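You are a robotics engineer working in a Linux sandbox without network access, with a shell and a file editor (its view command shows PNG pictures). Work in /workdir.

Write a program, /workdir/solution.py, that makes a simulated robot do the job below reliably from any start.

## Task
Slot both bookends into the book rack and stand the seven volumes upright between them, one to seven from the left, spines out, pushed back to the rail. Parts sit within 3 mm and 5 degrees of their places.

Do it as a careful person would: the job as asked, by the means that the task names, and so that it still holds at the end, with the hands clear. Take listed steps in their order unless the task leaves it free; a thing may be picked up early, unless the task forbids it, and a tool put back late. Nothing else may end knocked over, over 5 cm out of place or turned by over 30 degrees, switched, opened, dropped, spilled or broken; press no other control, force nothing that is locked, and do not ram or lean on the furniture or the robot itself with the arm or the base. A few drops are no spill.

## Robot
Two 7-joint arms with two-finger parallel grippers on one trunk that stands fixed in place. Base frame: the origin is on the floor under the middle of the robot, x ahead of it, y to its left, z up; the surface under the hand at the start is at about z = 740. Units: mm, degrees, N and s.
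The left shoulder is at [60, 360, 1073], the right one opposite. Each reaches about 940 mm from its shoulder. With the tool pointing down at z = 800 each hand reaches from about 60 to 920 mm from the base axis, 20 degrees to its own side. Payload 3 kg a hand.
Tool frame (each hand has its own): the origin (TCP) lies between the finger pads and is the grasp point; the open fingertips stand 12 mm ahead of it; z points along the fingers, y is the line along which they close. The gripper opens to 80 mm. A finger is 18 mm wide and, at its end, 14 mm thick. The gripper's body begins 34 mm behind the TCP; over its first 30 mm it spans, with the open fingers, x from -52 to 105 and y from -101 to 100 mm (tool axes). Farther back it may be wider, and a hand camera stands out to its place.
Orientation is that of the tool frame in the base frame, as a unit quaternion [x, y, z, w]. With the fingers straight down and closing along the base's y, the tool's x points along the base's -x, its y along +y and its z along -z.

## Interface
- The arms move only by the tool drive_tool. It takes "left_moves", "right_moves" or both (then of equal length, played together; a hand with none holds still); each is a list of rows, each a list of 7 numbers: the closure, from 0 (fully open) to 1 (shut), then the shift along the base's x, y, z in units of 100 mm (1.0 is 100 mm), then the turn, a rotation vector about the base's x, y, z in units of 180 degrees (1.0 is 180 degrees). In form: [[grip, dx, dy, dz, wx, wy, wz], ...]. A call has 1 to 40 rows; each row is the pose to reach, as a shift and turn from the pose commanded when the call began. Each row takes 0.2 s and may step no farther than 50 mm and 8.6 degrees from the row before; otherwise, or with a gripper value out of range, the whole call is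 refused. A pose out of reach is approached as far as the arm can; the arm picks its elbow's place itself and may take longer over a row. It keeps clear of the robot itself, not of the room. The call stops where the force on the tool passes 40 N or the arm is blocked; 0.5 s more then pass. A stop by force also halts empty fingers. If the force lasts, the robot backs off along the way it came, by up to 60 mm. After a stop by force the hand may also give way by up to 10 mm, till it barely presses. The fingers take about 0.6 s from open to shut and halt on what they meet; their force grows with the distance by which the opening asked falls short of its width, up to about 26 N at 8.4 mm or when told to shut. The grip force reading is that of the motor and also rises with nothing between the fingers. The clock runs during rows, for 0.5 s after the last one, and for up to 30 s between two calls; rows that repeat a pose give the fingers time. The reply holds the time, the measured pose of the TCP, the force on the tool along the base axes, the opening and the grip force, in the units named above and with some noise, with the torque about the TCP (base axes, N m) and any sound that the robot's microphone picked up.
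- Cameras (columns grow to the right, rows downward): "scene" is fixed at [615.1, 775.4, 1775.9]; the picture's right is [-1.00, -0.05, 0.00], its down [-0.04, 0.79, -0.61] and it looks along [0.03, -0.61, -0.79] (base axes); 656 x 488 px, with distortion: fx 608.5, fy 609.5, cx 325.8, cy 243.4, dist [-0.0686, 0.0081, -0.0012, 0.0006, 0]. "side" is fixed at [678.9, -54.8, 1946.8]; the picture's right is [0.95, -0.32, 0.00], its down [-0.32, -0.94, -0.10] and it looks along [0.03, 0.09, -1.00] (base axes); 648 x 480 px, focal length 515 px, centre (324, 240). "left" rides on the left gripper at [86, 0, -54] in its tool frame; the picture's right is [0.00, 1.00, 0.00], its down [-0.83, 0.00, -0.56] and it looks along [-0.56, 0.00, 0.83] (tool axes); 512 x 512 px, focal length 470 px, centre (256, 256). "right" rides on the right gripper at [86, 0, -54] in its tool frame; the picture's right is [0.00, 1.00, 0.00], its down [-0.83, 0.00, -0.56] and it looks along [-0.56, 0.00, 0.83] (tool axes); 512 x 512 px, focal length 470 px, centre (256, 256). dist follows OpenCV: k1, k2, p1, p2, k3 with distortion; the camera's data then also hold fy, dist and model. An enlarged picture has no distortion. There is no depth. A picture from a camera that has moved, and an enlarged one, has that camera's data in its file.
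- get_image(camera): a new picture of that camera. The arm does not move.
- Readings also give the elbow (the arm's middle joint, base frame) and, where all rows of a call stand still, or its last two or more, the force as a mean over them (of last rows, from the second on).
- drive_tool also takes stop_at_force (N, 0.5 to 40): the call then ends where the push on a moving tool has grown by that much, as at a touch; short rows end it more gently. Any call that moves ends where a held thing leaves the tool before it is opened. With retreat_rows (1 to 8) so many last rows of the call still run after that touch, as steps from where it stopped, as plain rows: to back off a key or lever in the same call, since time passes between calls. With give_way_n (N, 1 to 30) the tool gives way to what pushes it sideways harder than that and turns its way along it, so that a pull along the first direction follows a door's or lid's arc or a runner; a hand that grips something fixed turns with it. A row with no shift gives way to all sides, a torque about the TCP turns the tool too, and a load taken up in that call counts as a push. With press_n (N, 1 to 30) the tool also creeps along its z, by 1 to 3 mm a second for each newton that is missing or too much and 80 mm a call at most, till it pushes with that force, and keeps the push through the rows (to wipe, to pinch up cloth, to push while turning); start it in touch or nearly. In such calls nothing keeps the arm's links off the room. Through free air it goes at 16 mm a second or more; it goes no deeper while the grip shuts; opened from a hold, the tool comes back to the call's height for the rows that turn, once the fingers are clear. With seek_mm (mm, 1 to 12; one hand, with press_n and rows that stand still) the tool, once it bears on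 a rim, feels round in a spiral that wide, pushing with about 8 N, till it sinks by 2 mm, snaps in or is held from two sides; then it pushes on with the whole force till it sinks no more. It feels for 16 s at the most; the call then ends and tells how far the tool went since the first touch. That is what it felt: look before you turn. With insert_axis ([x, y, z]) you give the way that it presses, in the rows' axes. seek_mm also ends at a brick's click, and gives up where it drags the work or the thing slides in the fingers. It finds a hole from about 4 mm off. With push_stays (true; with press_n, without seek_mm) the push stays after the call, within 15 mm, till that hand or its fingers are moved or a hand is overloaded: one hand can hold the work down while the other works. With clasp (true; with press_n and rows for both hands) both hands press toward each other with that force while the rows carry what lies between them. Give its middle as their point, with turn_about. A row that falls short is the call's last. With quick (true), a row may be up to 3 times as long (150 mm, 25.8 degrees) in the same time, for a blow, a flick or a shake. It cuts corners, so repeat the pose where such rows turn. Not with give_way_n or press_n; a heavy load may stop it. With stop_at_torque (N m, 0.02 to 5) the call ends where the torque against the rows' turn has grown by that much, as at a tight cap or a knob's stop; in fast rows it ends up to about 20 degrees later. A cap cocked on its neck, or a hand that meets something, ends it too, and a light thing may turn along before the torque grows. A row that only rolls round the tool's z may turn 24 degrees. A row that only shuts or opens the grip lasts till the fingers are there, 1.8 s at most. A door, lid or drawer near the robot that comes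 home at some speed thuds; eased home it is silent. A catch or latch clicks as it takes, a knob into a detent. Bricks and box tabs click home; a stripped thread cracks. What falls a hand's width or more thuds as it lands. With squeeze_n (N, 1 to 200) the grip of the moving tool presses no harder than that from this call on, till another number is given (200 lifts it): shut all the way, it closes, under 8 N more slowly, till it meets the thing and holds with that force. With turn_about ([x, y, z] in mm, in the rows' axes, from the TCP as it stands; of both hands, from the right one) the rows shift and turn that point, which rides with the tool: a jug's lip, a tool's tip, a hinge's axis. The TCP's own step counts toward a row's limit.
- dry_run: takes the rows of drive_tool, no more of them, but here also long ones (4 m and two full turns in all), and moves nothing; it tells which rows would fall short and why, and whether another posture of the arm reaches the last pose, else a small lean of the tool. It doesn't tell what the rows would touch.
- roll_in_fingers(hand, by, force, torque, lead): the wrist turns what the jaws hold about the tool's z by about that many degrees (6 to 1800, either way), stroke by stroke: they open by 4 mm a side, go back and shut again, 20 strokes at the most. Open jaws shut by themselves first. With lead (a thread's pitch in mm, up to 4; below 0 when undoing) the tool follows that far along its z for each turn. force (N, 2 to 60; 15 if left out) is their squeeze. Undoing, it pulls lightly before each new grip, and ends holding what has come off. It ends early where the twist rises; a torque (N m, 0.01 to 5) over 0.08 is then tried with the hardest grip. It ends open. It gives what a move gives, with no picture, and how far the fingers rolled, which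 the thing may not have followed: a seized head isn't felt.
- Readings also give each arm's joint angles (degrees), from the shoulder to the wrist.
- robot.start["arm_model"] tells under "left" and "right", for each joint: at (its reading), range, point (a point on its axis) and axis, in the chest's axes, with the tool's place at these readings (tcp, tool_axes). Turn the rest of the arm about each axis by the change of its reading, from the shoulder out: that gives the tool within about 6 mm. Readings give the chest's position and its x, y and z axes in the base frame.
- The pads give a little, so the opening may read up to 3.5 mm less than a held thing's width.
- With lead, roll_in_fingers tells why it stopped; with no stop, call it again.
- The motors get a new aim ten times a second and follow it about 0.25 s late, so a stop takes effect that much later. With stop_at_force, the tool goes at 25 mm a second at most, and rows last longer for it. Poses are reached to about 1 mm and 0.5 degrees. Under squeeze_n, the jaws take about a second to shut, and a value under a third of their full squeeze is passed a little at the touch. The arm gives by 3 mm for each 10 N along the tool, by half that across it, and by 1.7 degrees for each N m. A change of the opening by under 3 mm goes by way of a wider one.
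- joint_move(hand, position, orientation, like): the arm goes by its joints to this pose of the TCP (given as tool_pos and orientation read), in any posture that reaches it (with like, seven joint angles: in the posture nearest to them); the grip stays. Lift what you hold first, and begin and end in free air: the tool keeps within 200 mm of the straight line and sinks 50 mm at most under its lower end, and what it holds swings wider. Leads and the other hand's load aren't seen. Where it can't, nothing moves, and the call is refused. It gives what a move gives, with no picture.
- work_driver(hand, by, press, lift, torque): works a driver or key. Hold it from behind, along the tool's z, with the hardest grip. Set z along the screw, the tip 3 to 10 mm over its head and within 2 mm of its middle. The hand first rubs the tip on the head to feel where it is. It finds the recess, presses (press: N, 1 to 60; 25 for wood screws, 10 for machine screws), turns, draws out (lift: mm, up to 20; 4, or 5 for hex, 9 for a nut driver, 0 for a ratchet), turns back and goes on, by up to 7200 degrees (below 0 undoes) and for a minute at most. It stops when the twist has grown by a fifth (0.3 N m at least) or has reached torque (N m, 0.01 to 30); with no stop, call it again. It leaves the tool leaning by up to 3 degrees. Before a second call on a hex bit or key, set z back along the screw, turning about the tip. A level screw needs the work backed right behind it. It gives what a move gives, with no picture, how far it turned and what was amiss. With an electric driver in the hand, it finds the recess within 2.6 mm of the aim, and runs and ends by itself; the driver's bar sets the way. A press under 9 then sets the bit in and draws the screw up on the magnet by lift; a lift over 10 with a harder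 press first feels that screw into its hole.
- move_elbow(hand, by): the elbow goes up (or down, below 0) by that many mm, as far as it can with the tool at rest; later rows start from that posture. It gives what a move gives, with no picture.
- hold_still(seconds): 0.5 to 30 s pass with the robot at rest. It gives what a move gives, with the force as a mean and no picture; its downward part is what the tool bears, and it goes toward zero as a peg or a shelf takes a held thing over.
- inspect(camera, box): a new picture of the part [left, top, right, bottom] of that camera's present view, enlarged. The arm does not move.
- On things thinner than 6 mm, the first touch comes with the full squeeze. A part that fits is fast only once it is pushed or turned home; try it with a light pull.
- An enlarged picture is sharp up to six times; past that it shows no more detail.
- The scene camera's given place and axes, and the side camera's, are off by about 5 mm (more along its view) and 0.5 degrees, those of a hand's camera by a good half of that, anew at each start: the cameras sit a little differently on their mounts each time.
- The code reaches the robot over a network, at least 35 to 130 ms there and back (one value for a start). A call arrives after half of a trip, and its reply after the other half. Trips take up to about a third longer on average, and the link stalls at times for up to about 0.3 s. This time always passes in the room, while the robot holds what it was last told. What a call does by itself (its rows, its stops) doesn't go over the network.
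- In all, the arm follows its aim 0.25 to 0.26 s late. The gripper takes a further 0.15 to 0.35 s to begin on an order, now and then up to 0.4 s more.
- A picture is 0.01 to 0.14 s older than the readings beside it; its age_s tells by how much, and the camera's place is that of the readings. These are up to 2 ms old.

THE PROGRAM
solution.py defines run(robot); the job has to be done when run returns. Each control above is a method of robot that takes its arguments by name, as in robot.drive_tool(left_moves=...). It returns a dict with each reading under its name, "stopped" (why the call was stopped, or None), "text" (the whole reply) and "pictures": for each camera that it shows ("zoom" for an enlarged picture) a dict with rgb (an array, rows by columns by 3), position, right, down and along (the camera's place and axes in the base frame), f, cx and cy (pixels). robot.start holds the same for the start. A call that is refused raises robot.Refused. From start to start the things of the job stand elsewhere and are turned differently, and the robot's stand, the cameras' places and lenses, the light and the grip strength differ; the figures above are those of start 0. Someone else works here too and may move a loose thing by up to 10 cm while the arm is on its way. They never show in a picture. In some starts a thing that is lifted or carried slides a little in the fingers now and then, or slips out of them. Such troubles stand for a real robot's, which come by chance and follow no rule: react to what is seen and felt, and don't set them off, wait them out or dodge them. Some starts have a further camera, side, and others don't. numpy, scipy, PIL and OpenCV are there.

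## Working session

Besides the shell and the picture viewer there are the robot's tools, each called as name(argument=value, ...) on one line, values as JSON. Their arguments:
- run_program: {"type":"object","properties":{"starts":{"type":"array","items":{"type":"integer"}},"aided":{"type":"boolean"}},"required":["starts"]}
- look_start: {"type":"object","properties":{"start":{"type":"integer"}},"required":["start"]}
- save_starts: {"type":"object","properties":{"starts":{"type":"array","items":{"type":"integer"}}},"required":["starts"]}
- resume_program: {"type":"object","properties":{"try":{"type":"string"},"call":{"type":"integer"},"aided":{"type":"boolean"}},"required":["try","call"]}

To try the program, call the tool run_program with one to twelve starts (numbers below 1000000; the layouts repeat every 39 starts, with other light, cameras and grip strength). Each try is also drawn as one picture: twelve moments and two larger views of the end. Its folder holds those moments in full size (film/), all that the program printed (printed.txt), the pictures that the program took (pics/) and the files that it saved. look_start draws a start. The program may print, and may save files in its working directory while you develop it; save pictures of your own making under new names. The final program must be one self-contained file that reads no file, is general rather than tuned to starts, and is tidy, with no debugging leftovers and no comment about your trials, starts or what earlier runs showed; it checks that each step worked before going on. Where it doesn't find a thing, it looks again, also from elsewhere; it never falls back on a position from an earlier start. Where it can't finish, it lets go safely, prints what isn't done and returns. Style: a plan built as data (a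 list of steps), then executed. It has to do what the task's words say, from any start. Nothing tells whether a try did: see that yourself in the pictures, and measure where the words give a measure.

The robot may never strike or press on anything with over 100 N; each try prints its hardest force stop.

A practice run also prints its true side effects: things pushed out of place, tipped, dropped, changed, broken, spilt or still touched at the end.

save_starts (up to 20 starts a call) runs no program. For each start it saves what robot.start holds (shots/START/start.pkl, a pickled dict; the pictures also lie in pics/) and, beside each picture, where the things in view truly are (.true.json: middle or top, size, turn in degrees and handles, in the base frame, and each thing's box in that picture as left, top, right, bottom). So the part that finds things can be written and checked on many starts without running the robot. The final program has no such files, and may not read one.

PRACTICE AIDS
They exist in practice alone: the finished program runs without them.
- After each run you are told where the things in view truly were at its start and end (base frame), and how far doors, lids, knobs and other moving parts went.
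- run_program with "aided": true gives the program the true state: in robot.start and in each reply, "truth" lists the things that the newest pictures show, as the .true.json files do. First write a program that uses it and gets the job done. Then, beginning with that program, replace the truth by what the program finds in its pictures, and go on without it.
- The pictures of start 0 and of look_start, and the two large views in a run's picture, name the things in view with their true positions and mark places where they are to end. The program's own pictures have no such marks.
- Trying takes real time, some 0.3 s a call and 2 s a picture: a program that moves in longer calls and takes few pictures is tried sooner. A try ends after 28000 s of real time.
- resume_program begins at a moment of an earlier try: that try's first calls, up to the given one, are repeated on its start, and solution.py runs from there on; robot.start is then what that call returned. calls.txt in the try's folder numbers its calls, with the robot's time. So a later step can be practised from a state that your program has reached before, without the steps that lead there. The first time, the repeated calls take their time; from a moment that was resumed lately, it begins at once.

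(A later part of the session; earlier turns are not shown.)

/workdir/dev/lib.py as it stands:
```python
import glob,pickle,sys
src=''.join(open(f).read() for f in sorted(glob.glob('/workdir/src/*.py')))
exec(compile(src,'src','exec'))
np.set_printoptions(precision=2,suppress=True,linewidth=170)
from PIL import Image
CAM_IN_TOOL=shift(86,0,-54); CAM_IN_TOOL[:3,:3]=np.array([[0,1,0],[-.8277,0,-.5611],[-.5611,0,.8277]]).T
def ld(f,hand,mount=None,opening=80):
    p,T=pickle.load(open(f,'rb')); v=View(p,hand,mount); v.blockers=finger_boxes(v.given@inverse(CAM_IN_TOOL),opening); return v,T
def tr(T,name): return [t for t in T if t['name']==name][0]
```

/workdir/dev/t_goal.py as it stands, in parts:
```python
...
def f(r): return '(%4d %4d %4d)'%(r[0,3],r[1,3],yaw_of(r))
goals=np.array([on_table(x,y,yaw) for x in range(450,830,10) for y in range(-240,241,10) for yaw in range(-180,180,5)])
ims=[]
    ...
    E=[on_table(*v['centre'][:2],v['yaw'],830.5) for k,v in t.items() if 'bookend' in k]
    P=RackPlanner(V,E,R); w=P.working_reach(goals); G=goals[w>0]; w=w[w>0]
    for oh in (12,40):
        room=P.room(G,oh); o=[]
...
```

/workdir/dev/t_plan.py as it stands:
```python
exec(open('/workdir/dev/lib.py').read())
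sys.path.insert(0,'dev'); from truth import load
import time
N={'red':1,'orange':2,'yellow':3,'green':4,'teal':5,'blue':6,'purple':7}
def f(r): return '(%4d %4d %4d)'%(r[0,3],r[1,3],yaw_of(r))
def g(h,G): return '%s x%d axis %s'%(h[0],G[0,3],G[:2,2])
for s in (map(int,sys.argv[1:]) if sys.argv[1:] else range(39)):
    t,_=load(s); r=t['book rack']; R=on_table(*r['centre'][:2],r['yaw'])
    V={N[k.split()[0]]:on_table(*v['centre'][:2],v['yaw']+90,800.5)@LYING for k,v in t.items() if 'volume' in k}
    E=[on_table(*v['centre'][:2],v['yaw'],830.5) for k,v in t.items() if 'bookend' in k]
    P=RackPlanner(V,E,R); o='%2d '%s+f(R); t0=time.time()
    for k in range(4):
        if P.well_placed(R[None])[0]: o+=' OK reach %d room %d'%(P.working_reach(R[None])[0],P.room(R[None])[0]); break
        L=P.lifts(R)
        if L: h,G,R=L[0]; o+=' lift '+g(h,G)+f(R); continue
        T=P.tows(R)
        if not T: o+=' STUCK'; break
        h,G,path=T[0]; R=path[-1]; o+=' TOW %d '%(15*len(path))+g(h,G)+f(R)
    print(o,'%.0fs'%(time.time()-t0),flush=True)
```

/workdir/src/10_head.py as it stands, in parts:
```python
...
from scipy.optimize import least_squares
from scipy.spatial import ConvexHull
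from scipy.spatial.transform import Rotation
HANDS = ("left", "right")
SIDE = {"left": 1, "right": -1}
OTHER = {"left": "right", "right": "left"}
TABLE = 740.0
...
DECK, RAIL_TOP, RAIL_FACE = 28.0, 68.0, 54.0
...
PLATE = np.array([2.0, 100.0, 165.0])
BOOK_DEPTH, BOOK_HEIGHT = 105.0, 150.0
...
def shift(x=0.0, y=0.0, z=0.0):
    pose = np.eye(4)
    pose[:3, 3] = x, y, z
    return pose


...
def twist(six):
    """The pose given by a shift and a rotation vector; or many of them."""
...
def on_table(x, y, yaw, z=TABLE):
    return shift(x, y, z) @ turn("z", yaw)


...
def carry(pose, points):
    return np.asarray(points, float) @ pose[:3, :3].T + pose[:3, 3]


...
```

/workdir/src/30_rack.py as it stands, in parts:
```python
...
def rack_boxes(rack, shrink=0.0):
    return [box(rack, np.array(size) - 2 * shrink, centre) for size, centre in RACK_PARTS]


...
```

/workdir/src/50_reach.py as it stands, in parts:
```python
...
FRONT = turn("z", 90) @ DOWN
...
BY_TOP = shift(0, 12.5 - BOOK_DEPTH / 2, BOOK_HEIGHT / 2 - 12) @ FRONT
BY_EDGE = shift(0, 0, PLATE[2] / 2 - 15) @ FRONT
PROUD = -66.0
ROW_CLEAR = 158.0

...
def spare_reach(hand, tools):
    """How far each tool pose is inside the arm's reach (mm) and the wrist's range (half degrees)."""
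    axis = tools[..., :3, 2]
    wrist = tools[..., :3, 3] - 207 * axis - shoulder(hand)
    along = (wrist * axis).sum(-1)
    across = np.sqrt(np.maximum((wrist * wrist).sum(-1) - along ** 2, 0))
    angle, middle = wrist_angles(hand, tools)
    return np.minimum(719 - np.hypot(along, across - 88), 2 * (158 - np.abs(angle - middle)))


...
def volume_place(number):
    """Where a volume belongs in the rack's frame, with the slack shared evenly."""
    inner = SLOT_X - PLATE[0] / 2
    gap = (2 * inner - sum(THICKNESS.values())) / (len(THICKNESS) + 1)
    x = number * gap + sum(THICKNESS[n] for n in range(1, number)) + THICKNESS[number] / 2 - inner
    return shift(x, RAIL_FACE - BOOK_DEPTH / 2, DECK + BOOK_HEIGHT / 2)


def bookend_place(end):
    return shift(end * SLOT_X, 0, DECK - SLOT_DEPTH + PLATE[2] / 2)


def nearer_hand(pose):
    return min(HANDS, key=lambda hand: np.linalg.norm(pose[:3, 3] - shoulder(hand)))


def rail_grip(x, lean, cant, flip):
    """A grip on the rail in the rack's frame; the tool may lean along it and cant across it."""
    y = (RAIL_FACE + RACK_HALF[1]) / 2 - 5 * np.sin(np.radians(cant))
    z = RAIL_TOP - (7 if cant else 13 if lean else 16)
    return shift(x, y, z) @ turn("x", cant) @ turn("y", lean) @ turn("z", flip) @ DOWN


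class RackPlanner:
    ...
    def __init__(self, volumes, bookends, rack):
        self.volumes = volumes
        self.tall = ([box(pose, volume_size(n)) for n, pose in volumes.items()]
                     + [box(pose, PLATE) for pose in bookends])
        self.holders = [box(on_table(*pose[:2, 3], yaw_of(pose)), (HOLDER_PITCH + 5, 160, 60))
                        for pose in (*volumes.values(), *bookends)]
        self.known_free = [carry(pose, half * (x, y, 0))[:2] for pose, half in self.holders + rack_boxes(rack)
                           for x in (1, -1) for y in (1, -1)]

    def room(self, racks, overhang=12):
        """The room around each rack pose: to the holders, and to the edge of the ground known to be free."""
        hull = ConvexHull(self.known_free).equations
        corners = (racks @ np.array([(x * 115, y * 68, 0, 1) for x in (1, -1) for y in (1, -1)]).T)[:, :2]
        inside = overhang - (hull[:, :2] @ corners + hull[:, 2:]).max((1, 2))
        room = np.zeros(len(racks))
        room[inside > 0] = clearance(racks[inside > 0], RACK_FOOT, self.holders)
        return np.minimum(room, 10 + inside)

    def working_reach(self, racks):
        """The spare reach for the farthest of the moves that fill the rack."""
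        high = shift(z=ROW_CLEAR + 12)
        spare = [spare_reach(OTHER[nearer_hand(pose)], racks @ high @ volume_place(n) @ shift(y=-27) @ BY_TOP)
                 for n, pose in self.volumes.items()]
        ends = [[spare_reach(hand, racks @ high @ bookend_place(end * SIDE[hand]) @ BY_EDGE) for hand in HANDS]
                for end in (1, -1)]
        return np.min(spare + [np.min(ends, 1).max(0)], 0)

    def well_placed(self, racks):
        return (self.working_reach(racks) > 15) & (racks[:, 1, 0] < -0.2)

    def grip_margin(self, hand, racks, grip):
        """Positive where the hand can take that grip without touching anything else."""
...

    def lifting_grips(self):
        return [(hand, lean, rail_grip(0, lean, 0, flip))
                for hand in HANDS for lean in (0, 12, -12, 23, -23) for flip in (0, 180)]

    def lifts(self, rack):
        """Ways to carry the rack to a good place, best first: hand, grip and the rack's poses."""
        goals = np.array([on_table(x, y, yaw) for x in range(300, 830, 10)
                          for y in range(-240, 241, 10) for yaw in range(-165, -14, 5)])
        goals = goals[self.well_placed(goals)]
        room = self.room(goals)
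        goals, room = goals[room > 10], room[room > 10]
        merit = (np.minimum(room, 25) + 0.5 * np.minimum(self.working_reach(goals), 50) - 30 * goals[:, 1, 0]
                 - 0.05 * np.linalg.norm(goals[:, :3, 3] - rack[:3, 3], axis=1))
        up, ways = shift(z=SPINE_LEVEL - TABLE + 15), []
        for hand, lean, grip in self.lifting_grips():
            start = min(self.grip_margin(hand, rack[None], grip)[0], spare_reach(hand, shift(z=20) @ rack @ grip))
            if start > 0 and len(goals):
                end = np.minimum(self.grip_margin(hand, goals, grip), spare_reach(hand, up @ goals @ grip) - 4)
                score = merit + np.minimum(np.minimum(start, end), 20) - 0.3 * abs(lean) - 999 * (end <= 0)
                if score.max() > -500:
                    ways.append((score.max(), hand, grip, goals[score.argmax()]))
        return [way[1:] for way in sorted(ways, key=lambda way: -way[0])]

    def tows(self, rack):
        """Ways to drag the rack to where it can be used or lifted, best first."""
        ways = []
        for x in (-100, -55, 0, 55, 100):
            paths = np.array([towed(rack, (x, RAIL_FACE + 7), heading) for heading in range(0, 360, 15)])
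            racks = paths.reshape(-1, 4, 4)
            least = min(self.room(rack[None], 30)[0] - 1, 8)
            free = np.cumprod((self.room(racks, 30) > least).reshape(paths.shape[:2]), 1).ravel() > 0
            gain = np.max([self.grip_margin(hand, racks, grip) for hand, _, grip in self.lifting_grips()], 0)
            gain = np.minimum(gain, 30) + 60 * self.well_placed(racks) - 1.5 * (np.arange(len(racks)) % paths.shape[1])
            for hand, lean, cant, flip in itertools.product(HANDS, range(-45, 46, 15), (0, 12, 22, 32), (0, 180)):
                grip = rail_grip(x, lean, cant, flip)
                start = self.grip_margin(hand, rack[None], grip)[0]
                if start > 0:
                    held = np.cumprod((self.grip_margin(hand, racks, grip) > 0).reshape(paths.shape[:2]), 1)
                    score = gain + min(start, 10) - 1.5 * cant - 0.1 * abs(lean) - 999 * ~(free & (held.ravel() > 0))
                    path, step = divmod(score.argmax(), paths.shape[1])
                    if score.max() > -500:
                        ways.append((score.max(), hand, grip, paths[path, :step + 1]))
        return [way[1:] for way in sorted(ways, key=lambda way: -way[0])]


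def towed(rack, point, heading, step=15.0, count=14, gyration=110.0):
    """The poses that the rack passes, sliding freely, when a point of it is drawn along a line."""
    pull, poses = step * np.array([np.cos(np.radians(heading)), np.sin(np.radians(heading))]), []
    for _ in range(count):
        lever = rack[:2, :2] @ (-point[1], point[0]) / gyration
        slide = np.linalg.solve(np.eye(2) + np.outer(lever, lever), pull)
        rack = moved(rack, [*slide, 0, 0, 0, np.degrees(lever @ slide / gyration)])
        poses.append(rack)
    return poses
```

run_program(starts=[32], aided=true)

```text
start 32: the program ran to its end; ended at 23 s after 46 calls; force stops 0; side effects: none; picture: runs/011_start32/film.png
truly, at the start (base frame, mm): book rack middle [663.0, -57.0, 774.0], turned -90.0 degrees; slot-in bookend middle [651.0, 323.0, 830.0], turned -84.0 degrees; teal volume middle [657.0, 273.0, 800.0], turned -84.0 degrees; orange volume middle [662.0, 224.0, 800.0], turned -84.0 degrees; purple volume middle [668.0, 175.0, 800.0], turned -84.0 degrees; yellow volume middle [590.0, -240.0, 800.0], turned -95.0 degrees; blue volume middle [586.0, -289.0, 800.0], turned -95.0 degrees; red volume middle [582.0, -338.0, 800.0], turned -95.0 degrees; green volume middle [578.0, -387.0, 800.0], turned -95.0 degrees; slot-in bookend middle [574.0, -438.0, 830.0], turned -95.0 degrees; small book holder middle [659.0, 248.0, 755.0], turned -84.0 degrees; long book holder middle [582.0, -338.0, 755.0], turned -95.0 degrees; book card middle [750.0, -305.0, 740.0]
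truly, at the end (base frame, mm): book rack middle [663.0, -57.0, 774.0], turned -90.0 degrees; slot-in bookend middle [651.0, 323.0, 830.0], turned -84.0 degrees; teal volume middle [657.0, 273.0, 800.0], turned -84.0 degrees; orange volume middle [662.0, 224.0, 800.0], turned -84.0 degrees; purple volume middle [668.0, 175.0, 800.0], turned -84.0 degrees; yellow volume middle [590.0, -240.0, 800.0], turned -95.0 degrees; blue volume middle [586.0, -289.0, 800.0], turned -95.0 degrees; red volume middle [582.0, -338.0, 800.0], turned -95.0 degrees; green volume middle [578.0, -387.0, 800.0], turned -95.0 degrees; slot-in bookend middle [574.0, -438.0, 830.0], turned -95.0 degrees; small book holder middle [659.0, 248.0, 755.0], turned -84.0 degrees; book card middle [750.0, -305.0, 740.0]
20 900 ['550:165 joint 2', '650:160 joint 7', '700:155 joint 7', '730:150 joint 7', '750:145 joint 7', '765:145 joint 7', '775:140 joint 7', '790:140 joint 7', '800:135 joint 7']
20 1070 ['550:165 joint 2', '650:155 joint 7', '700:150 joint 7', '730:145 joint 7', '750:140 joint 7', '765:135 joint 7', '775:135 joint 7', '790:80 the arm', '800:80 the arm']
38 900 ['550:165 joint 2', '650:160 joint 7', '700:155 joint 7', '730:150 joint 7', '750:145 joint 7', '765:145 joint 7', '775:140 joint 7', '790:140 joint 7', '800:135 joint 7']
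38 1070 ['550:165 joint 2', '650:155 joint 7', '700:150 joint 7', '730:145 joint 7', '750:140 joint 7', '765:135 joint 7', '775:135 joint 7', '790:80 the arm', '800:80 the arm']
r [ 675.6  -26.2 1069.2] err [-0.9  2.2  1.2] [ 0.1  -0.06 -0.1 ] F [0.3, -0.3, -0.6] T [-0.01, 0.03, 0.01] w 80.1 []
[26.1, 28.0, 3.4, 79.4, -1.6, 72.6, 89.7] [255.8, -256.7, 1312.3] 12.9
r [ 674.7  -24.  1070.4] err [-0.3 -0.4  0.3] [-0.    0.16  0.16] F [0.4, -0.1, 0.0] T [-0.02, 0.0, 0.01] w 80.1 []
[29.3, 28.0, -0.9, 79.4, 0.5, 72.7, 118.2] [253.7, -252.3, 1312.6] 14.5
r [ 674.4  -24.4 1070.7] err [ 0.4  0.4 -0.6] [-0.26 -0.22 -0.14] F [-0.3, -0.1, 0.6] T [0.0, 0.0, 0.02] w 80.1 []
[54.9, 32.4, -35.4, 78.9, 18.5, 74.4, 118.9] [227.1, -203.0, 1301.9] 15.7
r [ 674.8  -24.  1070.1] err [0.4 0.4 0.1] [0.28 0.2  0.46] F [0.5, -0.4, -0.3] T [0.0, 0.01, -0.01] w 80.1 []
[70.6, 44.9, -63.6, 76.9, 40.0, 81.8, 118.3] [214.6, -149.3, 1269.8] 17.1
r [ 675.2  -23.6 1070.2] err [-0.6  0.3  0.4] [-0.14 -0.21 -0.16] F [-0.8, 0.5, -0.1] T [0.0, 0.0, 0.01] w 80.1 []
[75.7, 72.8, -98.0, 74.5, 75.1, 101.8, 118.6] [212.8, -92.3, 1177.3] 18.3
r [ 674.6  -23.3 1070.6] err [-0.6 -0.7  0.8] [-0.14  0.21 -0.26] F [0.3, 0.9, -0.6] T [0.01, -0.01, 0.0] w 80.1 []
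[75.9, 70.0, -94.9, 74.4, 71.7, 99.9, 59.3] [210.1, -94.3, 1188.1] 20.7
r [ 674.   -24.  1071.4] err [ 0.8  1.3 -0.6] [0.23 0.   0.23] F [-1.2, -0.2, 0.3] T [0.05, 0.02, -0.01] w 80.1 []
[76.2, 67.3, -91.9, 74.7, 68.6, 97.5, -0.5] [211.3, -97.3, 1200.7] 23.1
```

```bash
cd /workdir; head -4 runs/011*/printed.txt
```

```text
20 900 ['550:165 joint 2', '650:160 joint 7', '700:155 joint 7', '730:150 joint 7', '750:145 joint 7', '765:145 joint 7', '775:140 joint 7', '790:140 joint 7', '800:135 joint 7']
20 1070 ['550:165 joint 2', '650:155 joint 7', '700:150 joint 7', '730:145 joint 7', '750:140 joint 7', '765:135 joint 7', '775:135 joint 7', '790:80 the arm', '800:80 the arm']
38 900 ['550:165 joint 2', '650:160 joint 7', '700:155 joint 7', '730:150 joint 7', '750:145 joint 7', '765:145 joint 7', '775:140 joint 7', '790:140 joint 7', '800:135 joint 7']
38 1070 ['550:165 joint 2', '650:155 joint 7', '700:150 joint 7', '730:145 joint 7', '750:140 joint 7', '765:135 joint 7', '775:135 joint 7', '790:80 the arm', '800:80 the arm']
```

```bash
cd /workdir
python - <<'E'
p='/workdir/src/50_reach.py'; s=open(p).read()
s=s.replace("2 * (158 - np.abs(angle - middle))","2 * (176 - np.abs(angle - middle))")
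s=s.replace('''        self.known_free = [carry(pose, half * (x, y, 0))[:2] for pose, half in self.holders + rack_boxes(rack)
                           for x in (1, -1) for y in (1, -1)]
''','''        corners = [carry(pose, half * (x, y, 0))[:2] for pose, half in self.holders + rack_boxes(rack)
                   for x in (1, -1) for y in (1, -1)]
        front = min(x for x, _ in corners) - 15
        self.known_free = corners + [(front, y) for _, y in corners]
''')
s=s.replace("return (self.working_reach(racks) > 15) & (racks[:, 1, 0] < -0.2)","return (self.working_reach(racks) > 10) & (racks[:, 1, 0] < 0.1)")
s=s.replace("for y in range(-240, 241, 10) for yaw in range(-165, -14, 5)])","for y in range(-240, 241, 5) for yaw in range(-185, 6, 5)])")
s=s.replace("goals, room = goals[room > 10], room[room > 10]","goals, room = goals[room > 6], room[room > 6]")
s=s.replace("merit = (np.minimum(room, 25) + 0.5 *","merit = (10 * np.sqrt(np.minimum(room, 25)) + 0.5 *")
s=s.replace('''        goals = np.array([on_table(x, y, yaw) for x in range(300, 830, 10)
                          for y in range(-240, 241, 5) for yaw in range(-185, 6, 5)])
''','''        goals = twist([(x, y, TABLE, 0, 0, yaw) for x in range(300, 830, 10)
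                       for y in range(-240, 241, 5) for yaw in range(-185, 6, 5)])
''')
s=s.replace('''        up, ways = shift''','''        best = np.argsort(-merit)[:3000]
        goals, merit = goals[best], merit[best]
        up, ways = shift''')
open(p,'w').write(s)
E
python dev/t_plan.py 0 5 6 7 8 11 12 14 16 18 19 20 22 23 24 30 31 33 34 35 38
```

```text
 0 ( 796   62   36) lift l x0 axis [0. 0.]( 690   55  -85) OK reach 49 room 26 4s
 5 ( 839   56   19) TOW 60 l x-100 axis [0.26 0.  ]( 812   32   34) lift l x0 axis [0.21 0.  ]( 710   30  -85) OK reach 49 room 25 10s
 6 ( 825   20   -1) TOW 15 l x-100 axis [0.   0.37]( 837   16   -3) TOW 15 l x0 axis [0.26 0.  ]( 843   29   -4) TOW 15 l x0 axis [0.26 0.  ]( 843   44   -4) TOW 15 l x0 axis [0.26 0.  ]( 837   31   -2) 18s
 7 ( 757    9  -92) OK reach 15 room 21 0s
 8 ( 760   68  150) lift l x0 axis [-0.39  0.  ]( 670   65  -89) OK reach 51 room 21 2s
11 ( 813  -41  152) lift r x0 axis [-0.39  0.  ]( 730  -25  -89) OK reach 32 room 18 2s
12 ( 841   40 -115) TOW 165 r x100 axis [-0.5  0. ]( 791  146 -148) lift l x0 axis [-0.39  0.  ]( 670   55  -95) OK reach 51 room 34 5s
14 ( 871 -127  -91) TOW 105 r x100 axis [0.   0.53]( 830 -161 -117) TOW 45 r x55 axis [-0.26  0.  ]( 802 -136 -125) TOW 45 r x100 axis [0.26 0.  ]( 793  -98 -131) TOW 15 r x55 axis [0. 0.]( 784  -90 -134) 15s
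16 ( 833   83 -108) TOW 135 l x-55 axis [0.   0.53]( 711   61  -90) OK reach 22 room 16 3s
18 ( 776  -69  146) lift r x0 axis [0. 0.]( 680  -70  -95) OK reach 50 room 27 2s
19 ( 856  -11   53) lift r x0 axis [0.39 0.  ]( 660  -35  -85) OK reach 73 room 26 3s
20 ( 808  -58  -84) TOW 90 r x0 axis [-0.26  0.36]( 718  -60  -81) OK reach 10 room 25 5s
22 ( 829   -6  100) lift r x0 axis [0.21 0.  ]( 690  -45  -89) OK reach 51 room 30 2s
23 ( 814   38  -96) TOW 120 l x-55 axis [0.26 0.36]( 725   43  -69) OK reach 10 room 15 3s
24 ( 805  -54 -124) lift r x0 axis [-0.39  0.  ]( 700  -35  -89) OK reach 50 room 30 2s
30 ( 712  -32   -5) TOW 30 l x55 axis [0.26 0.  ]( 731  -39  -12) lift l x0 axis [0. 0.]( 600  -55  -89) OK reach 109 room 16 9s
31 ( 659  -98  -22) TOW 75 l x-100 axis [0. 0.]( 603  -64  -11) OK reach 12 room 33 10s
33 ( 704   44  160) TOW 45 l x100 axis [0. 0.]( 684   61  149) lift l x0 axis [-0.21  0.  ]( 640   50  -89) OK reach 82 room 9 11s
34 ( 834   25  -80) TOW 120 l x-55 axis [0.   0.53]( 747    8  -53) lift l x0 axis [0.21 0.  ]( 710   10  -89) OK reach 54 room 38 7s
35 ( 864   21   71) TOW 60 r x-100 axis [0. 0.]( 828   27   56) lift l x0 axis [0. 0.]( 700   25  -89) OK reach 53 room 34 10s
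38 ( 860  -77 -177) lift r x0 axis [-0.39  0.  ]( 700  -45  -95) OK reach 50 room 29 3s
```

```bash
cd /workdir; python - <<'E'
p='/workdir/src/50_reach.py'; s=open(p).read()
s=s.replace("BY_EDGE = shift(0, 0, PLATE[2] / 2 - 15) @ FRONT","BY_EDGE = shift(0, -25, PLATE[2] / 2 - 15) @ FRONT")
s=s.replace("ROW_CLEAR = 158.0","OVER_ROW, OVER_HOLDERS = BOOK_HEIGHT + 8, SPINE_LEVEL - TABLE + 12")
s=s.replace('''        high = shift(z=ROW_CLEAR + 12)
        spare = [spare_reach(OTHER[nearer_hand(pose)], racks @ high @ volume_place(n) @ shift(y=-27) @ BY_TOP)
                 for n, pose in self.volumes.items()]
        ends = [[spare_reach(hand, racks @ high @ bookend_place(end * SIDE[hand]) @ BY_EDGE) for hand in HANDS]
                for end in (1, -1)]
''','''        spare = [spare_reach(OTHER[nearer_hand(pose)], racks @ volume_place(n) @ shift(5, -27, OVER_ROW) @ BY_TOP)
                 for n, pose in self.volumes.items()]
        ends = [[spare_reach(hand, racks @ bookend_place(end * SIDE[hand]) @ shift(z=OVER_HOLDERS) @ BY_EDGE)
                 for hand in HANDS] for end in (1, -1)]
''')
a=s.index("    def lifting_grips"); b=s.index("    def tows")
s=s[:a]+'''    def goals(self, rack):
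        """Good places for the rack, and the merit of each."""
        goals = twist([(x, y, TABLE, 0, 0, yaw) for x in range(300, 850, 10)
                       for y in range(-240, 241, 5) for yaw in range(-185, 6, 5)])
        goals = goals[self.well_placed(goals)]
        room = self.room(goals)
        goals, room = goals[room > 6], room[room > 6]
        merit = (10 * np.sqrt(np.minimum(room, 25)) + 7 * np.sqrt(np.minimum(self.working_reach(goals), 50))
                 - 30 * goals[:, 1, 0] - 0.05 * np.linalg.norm(goals[:, :3, 3] - rack[:3, 3], axis=1))
        best = np.argsort(-merit)[:3000]
        return goals[best], merit[best]

    def landings(self, goals, merit):
        """For each grip that can carry the rack level: the best goal where it can let go."""
        found = []
        for hand, lean, flip in itertools.product(HANDS, (0, 12, -12, 23, -23), (0, 180)):
            grip = rail_grip(0, lean, 0, flip)
            margin = np.minimum(self.grip_margin(hand, goals, grip),
                                spare_reach(hand, goals @ shift(z=OVER_HOLDERS) @ grip) - 4)
            score = merit + np.minimum(margin, 20) - 0.4 * abs(lean) - 999 * (margin <= 0)
            if (margin > 0).any():
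                found.append((score.max(), hand, grip, goals[score.argmax()]))
        return found

    def moves(self, rack):
        """Ways to move the rack, best first: hand, grip, the rack's poses, and whether it is lifted."""
        goals, merit = self.goals(rack)
        landings = self.landings(goals, merit)
        ways = [(score + min(margin, 20), hand, grip, [goal], True) for score, hand, grip, goal in landings
                for margin in self.grip_margin(hand, rack[None], grip) if margin > 0]
        if not ways and len(goals):
            ways = self.tows(rack, goals, landings)
        return [way[1:] for way in sorted(ways, key=lambda way: -way[0])]

    def tows(self, rack, goals, landings):
        """Ways to drag the rack to where it can be used or lifted, or else toward a goal."""
        ways, ends = [], np.array([(-80, 0, 0, 1), (80, 0, 0, 1)]).T
        nearest = KDTree((goals @ ends).reshape(len(goals), -1))
        for x in (-100, -55, 0, 55, 100):
            paths = np.array([towed(rack, (x, RAIL_FACE + 7), heading) for heading in range(0, 360, 10)])
            racks, shape = paths.reshape(-1, 4, 4), paths.shape[:2]
            free = self.room(racks, 30) > min(self.room(rack[None], 30)[0] - 1, 8)
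            lift = np.max([self.grip_margin(hand, racks, grip) for _, hand, grip, _ in landings]
                          + [np.zeros(len(racks))], 0)
            gain = np.where(self.well_placed(racks), 60 + np.minimum(self.working_reach(racks), 40),
                            np.where(lift > 5, 20 + np.minimum(lift, 30), 0)) - np.arange(len(racks)) % shape[1]
            gain = gain - 0.2 * nearest.query((racks @ ends).reshape(len(racks), -1))[0]
            for hand, lean, cant, flip in itertools.product(HANDS, range(-45, 46, 15), (0, 12, 22, 32), (0, 180)):
                grip = rail_grip(x, lean, cant, flip)
                start = self.grip_margin(hand, rack[None], grip)[0]
                if start > 0:
                    held = np.cumprod((free & (self.grip_margin(hand, racks, grip) > 0)).reshape(shape), 1)
                    score = gain + min(start, 10) - 1.5 * cant - 0.1 * abs(lean) - 999 * (held.ravel() == 0)
                    path, step = divmod(score.argmax(), shape[1])
                    if held.any():
                        ways.append((score.max(), hand, grip, paths[path, :step + 1], False))
        return ways


'''+s[s.index("def towed"):]
open(p,'w').write(s)
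p='/workdir/dev/t_plan.py'; s=open(p).read()
a=s.index("        L=P.lifts"); b=s.index("    print(o,")
s=s[:a]+'''        T=P.moves(R)
        if not T: o+=' STUCK'; break
        h,G,path,lift=T[0]; R=path[-1]; o+=(' lift ' if lift else ' TOW %d '%(15*len(path)))+g(h,G)+f(R)
'''+s[b:]
open(p,'w').write(s.replace('range(4)','range(5)'))
E
sed -i 's/import ConvexHull/import ConvexHull, KDTree/' src/10_head.py
python dev/t_plan.py 5 6 12 14 16 20 & python dev/t_plan.py 23 30 31 33 34 35; wait
```

```text
23 ( 814   38  -96) TOW 90 l x-55 axis [0.26 0.36]( 738   22  -81) OK reach 40 room 17 4s
 5 ( 839   56   19) TOW 105 l x-100 axis [0.26 0.  ]( 750   34   35) lift l x0 axis [0.21 0.  ]( 710   30  -85) OK reach 55 room 25 8s
30 ( 712  -32   -5) TOW 60 l x55 axis [0.26 0.  ]( 701  -78  -16) lift l x0 axis [0. 0.]( 600  -55  -89) OK reach 110 room 16 10s
31 ( 659  -98  -22) TOW 90 l x-100 axis [0. 0.]( 603  -27  -20) OK reach 37 room 10 18s
 6 ( 825   20   -1) TOW 150 l x-100 axis [0.   0.37]( 688   49   15) TOW 15 l x-100 axis [0. 0.]( 684   57   11) TOW 15 l x-100 axis [0. 0.]( 684   50   15) TOW 15 l x-100 axis [0. 0.]( 682   57   11) TOW 15 l x-100 axis [0. 0.]( 682   50   15) 37s
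33 ( 704   44  160) TOW 45 l x100 axis [0. 0.]( 661   43  156) lift l x0 axis [-0.39  0.  ]( 640   50  -89) OK reach 89 room 9 15s
34 ( 834   25  -80) TOW 135 l x-55 axis [0.26 0.36]( 735  -15  -53) lift l x0 axis [0.21 0.  ]( 710  -10  -85) OK reach 50 room 28 7s
12 ( 841   40 -115) TOW 165 r x100 axis [-0.5  0. ]( 776  106 -154) lift l x0 axis [-0.21  0.  ]( 690   55  -89) OK reach 49 room 29 14s
14 ( 871 -127  -91) STUCK 3s
16 ( 833   83 -108) TOW 150 l x-55 axis [0.   0.53]( 698   59  -88) OK reach 43 room 16 6s
35 ( 864   21   71) TOW 210 r x-100 axis [0. 0.]( 710   50   30) lift l x0 axis [0. 0.]( 700   35  -85) OK reach 60 room 25 17s
20 ( 808  -58  -84) TOW 120 r x55 axis [0.   0.37]( 715  -54 -108) OK reach 50 room 12 9s
```

```bash
cd /workdir; sed -i 's/for oh in (12,40)/for oh in (12,30,50)/; s/for y in range(-240,241,10)/for y in range(-240,241,5)/; s/room>7/room>4/;s/x in range(450,830,10)/x in range(450,880,10)/; s/G=goals\[w>0\]; w=w\[w>0\]/G=goals[w>-30]; w=w[w>-30]/' dev/t_goal.py; python dev/t_goal.py 6 14
```

```text
6 12 ( 660   10 -175)w4 r6 ( 800   20 -100)w-29 r4 ( 800   35  -80)w-12 r4 ( 740   10  -35)w-27 r5 ( 670   30  -25)w29 r9 ( 670   50    0)w12 r10 ( 670    0  175)w-4 r6
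6 30 ( 650   15 -165)w16 r4 ( 800   20 -100)w-29 r4 ( 800   35  -80)w-12 r4 ( 740   10  -35)w-27 r5 ( 650   40  -19)w43 r11 ( 670   50    0)w12 r10 ( 650   20  165)w0 r13
6 50 ( 630   25 -160)w30 r10 ( 800   20 -100)w-29 r4 ( 800   35  -80)w-12 r4 ( 740   10  -35)w-27 r5 ( 640   40  -25)w58 r13 ( 670   50    0)w12 r10 ( 630   25  160)w10 r9
14 12 ( 670 -160 -155)w5 r7 ( 700 -150 -150)w-6 r6 ( 790  -70 -109)w-21 r6 ( 660 -125  175)w-14 r8
14 30 ( 650 -155 -160)w16 r4 ( 700 -150 -150)w-6 r6 ( 800  -35 -105)w-16 r4 ( 640 -125  175)w2 r8
14 50 ( 630 -165 -160)w26 r7 ( 700 -150 -150)w-6 r6 ( 800  -35 -105)w-16 r4 ( 620 -130  175)w14 r10
```

```bash
cd /workdir; python - <<'E'
p='/workdir/src/50_reach.py'; s=open(p).read()
s=s.replace("def room(self, racks, overhang=12)","def room(self, racks, overhang=22)")
s=s.replace("return (self.working_reach(racks) > 10) & (racks[:, 1, 0] < 0.1)","return (self.working_reach(racks) > spare) & (racks[:, 1, 0] < 0.1)").replace("def well_placed(self, racks)","def well_placed(self, racks, spare=5)")
s=s.replace("goals[room > 6], room[room > 6]","goals[room > 5], room[room > 5]")
s=s.replace('''        for x in (-100, -55, 0, 55, 100):
            paths = np.array([towed(rack, (x, RAIL_FACE + 7), heading) for''','''        for x, y in itertools.product((-100, -55, 0, 55, 100), (RAIL_FACE + 7, 5)):
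            paths = np.array([towed(rack, (x, y), heading) for''')
s=s.replace("min(self.room(rack[None], 30)[0] - 1, 8)","min(self.room(rack[None], 30)[0] - 1, 6)")
s=s.replace('''            for hand, lean, cant, flip in itertools.product(HANDS, range(-45, 46, 15), (0, 12, 22, 32), (0, 180)):''','''            cants = (0, 12, 22, 32) if y > RAIL_FACE else (0,)
            for hand, lean, cant, flip in itertools.product(HANDS, range(-45, 46, 15), cants, (0, 180)):''')
s=s.replace("gain = gain - 0.2 * nearest.query((racks @ ends).reshape(len(racks), -1))[0]","gain = gain - 0.2 * nearest.query((racks @ ends).reshape(len(racks), -1))[0] - 15 * (y < RAIL_FACE)")
open(p,'w').write(s)
E
python dev/t_plan.py 6 12 16 & python dev/t_plan.py 14 30 ; wait
```

```text
14 ( 871 -127  -91) TOW 120 r x100 axis [-0.26  0.51]( 817 -149 -121) TOW 15 r x55 axis [-0.26  0.  ]( 807 -146 -125) TOW 15 r x55 axis [-0.  0.]( 804 -131 -124) TOW 15 r x100 axis [0.26 0.  ]( 800 -144 -126) TOW 15 r x55 axis [-0.  0.]( 803 -130 -124) 18s
30 ( 712  -32   -5) TOW 90 l x55 axis [0. 0.]( 651  -97   -8) lift l x0 axis [0. 0.]( 590  -55  -89) OK reach 116 room 20 18s
 6 ( 825   20   -1) TOW 150 l x-100 axis [0.   0.37]( 688   49   15) TOW 15 l x-100 axis [0. 0.]( 684   57   11) TOW 15 l x-100 axis [0. 0.]( 693   60    8) TOW 15 l x-100 axis [0. 0.]( 682   58   11) TOW 15 l x-100 axis [0. 0.]( 693   60    8) 43s
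12 ( 841   40 -115) TOW 165 r x100 axis [-0.5  0. ]( 776  106 -154) lift l x0 axis [-0.21  0.  ]( 690   55  -89) OK reach 49 room 29 15s
16 ( 833   83 -108) TOW 150 l x-55 axis [0.   0.53]( 698   59  -88) OK reach 43 room 16 8s
```

```bash
cd /workdir; ls -la . src dev; wc -l src/*
```

```text
.:
total 100
drwxr-xr-x  8 agent agent  4096 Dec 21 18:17 .
drwxr-xr-x 22 root  root   4096 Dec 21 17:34 ..
drwxr-xr-x  2 agent agent  4096 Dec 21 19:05 dev
drwxr-xr-x  2 agent agent  4096 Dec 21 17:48 pics
drwxr-xr-x 18 agent agent  4096 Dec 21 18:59 runs
drwxr-xr-x 41 agent agent  4096 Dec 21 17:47 shots
-rw-r--r--  1 agent agent  3259 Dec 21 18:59 solution.py
drwxr-xr-x  2 agent agent  4096 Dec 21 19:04 src
drwxr-xr-x  3 agent agent  4096 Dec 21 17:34 start0
-rw-r--r--  1 agent agent   776 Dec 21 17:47 summ.py
-rw-r--r--  1 agent agent 55907 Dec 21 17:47 summ.txt

dev:
total 88
drwxr-xr-x 2 agent agent 4096 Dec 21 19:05 .
drwxr-xr-x 8 agent agent 4096 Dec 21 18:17 ..
-rw-r--r-- 1 agent agent 1081 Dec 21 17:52 cam.py
-rw-r--r-- 1 agent agent 2228 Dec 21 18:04 exp_base.py
-rw-r--r-- 1 agent agent  452 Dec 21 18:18 lay.py
-rw-r--r-- 1 agent agent  548 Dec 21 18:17 lib.py
-rw-r--r-- 1 agent agent 1461 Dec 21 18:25 mounts009.pkl
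-rw-r--r-- 1 agent agent  487 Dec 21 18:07 sheet.py
-rw-r--r-- 1 agent agent 1306 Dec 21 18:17 t_cal.py
-rw-r--r-- 1 agent agent  775 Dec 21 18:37 t_close.py
-rw-r--r-- 1 agent agent  960 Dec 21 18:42 t_clut.py
-rw-r--r-- 1 agent agent  761 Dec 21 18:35 t_dbg.py
-rw-r--r-- 1 agent agent  722 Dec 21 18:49 t_end.py
-rw-r--r-- 1 agent agent 1667 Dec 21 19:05 t_goal.py
-rw-r--r-- 1 agent agent 1045 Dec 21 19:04 t_plan.py
-rw-r--r-- 1 agent agent  772 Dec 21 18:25 t_reach.py
-rw-r--r-- 1 agent agent 1455 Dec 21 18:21 t_slot.py
-rw-r--r-- 1 agent agent 1098 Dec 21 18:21 t_slot2.py
-rw-r--r-- 1 agent agent  978 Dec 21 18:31 t_spot.py
-rw-r--r-- 1 agent agent  961 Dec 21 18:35 t_tex.py
-rw-r--r-- 1 agent agent  607 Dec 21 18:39 t_tex2.py
-rw-r--r-- 1 agent agent  359 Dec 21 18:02 truth.py

src:
total 52
drwxr-xr-x 2 agent agent  4096 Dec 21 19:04 .
drwxr-xr-x 8 agent agent  4096 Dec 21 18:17 ..
-rw-r--r-- 1 agent agent  3214 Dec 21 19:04 10_head.py
-rw-r--r-- 1 agent agent  6415 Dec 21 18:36 20_view.py
-rw-r--r-- 1 agent agent  4891 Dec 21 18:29 30_rack.py
-rw-r--r-- 1 agent agent  9195 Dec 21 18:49 40_parts.py
-rw-r--r-- 1 agent agent 10606 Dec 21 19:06 50_reach.py
  108 src/10_head.py
  131 src/20_view.py
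   95 src/30_rack.py
  164 src/40_parts.py
  200 src/50_reach.py
  698 total
```

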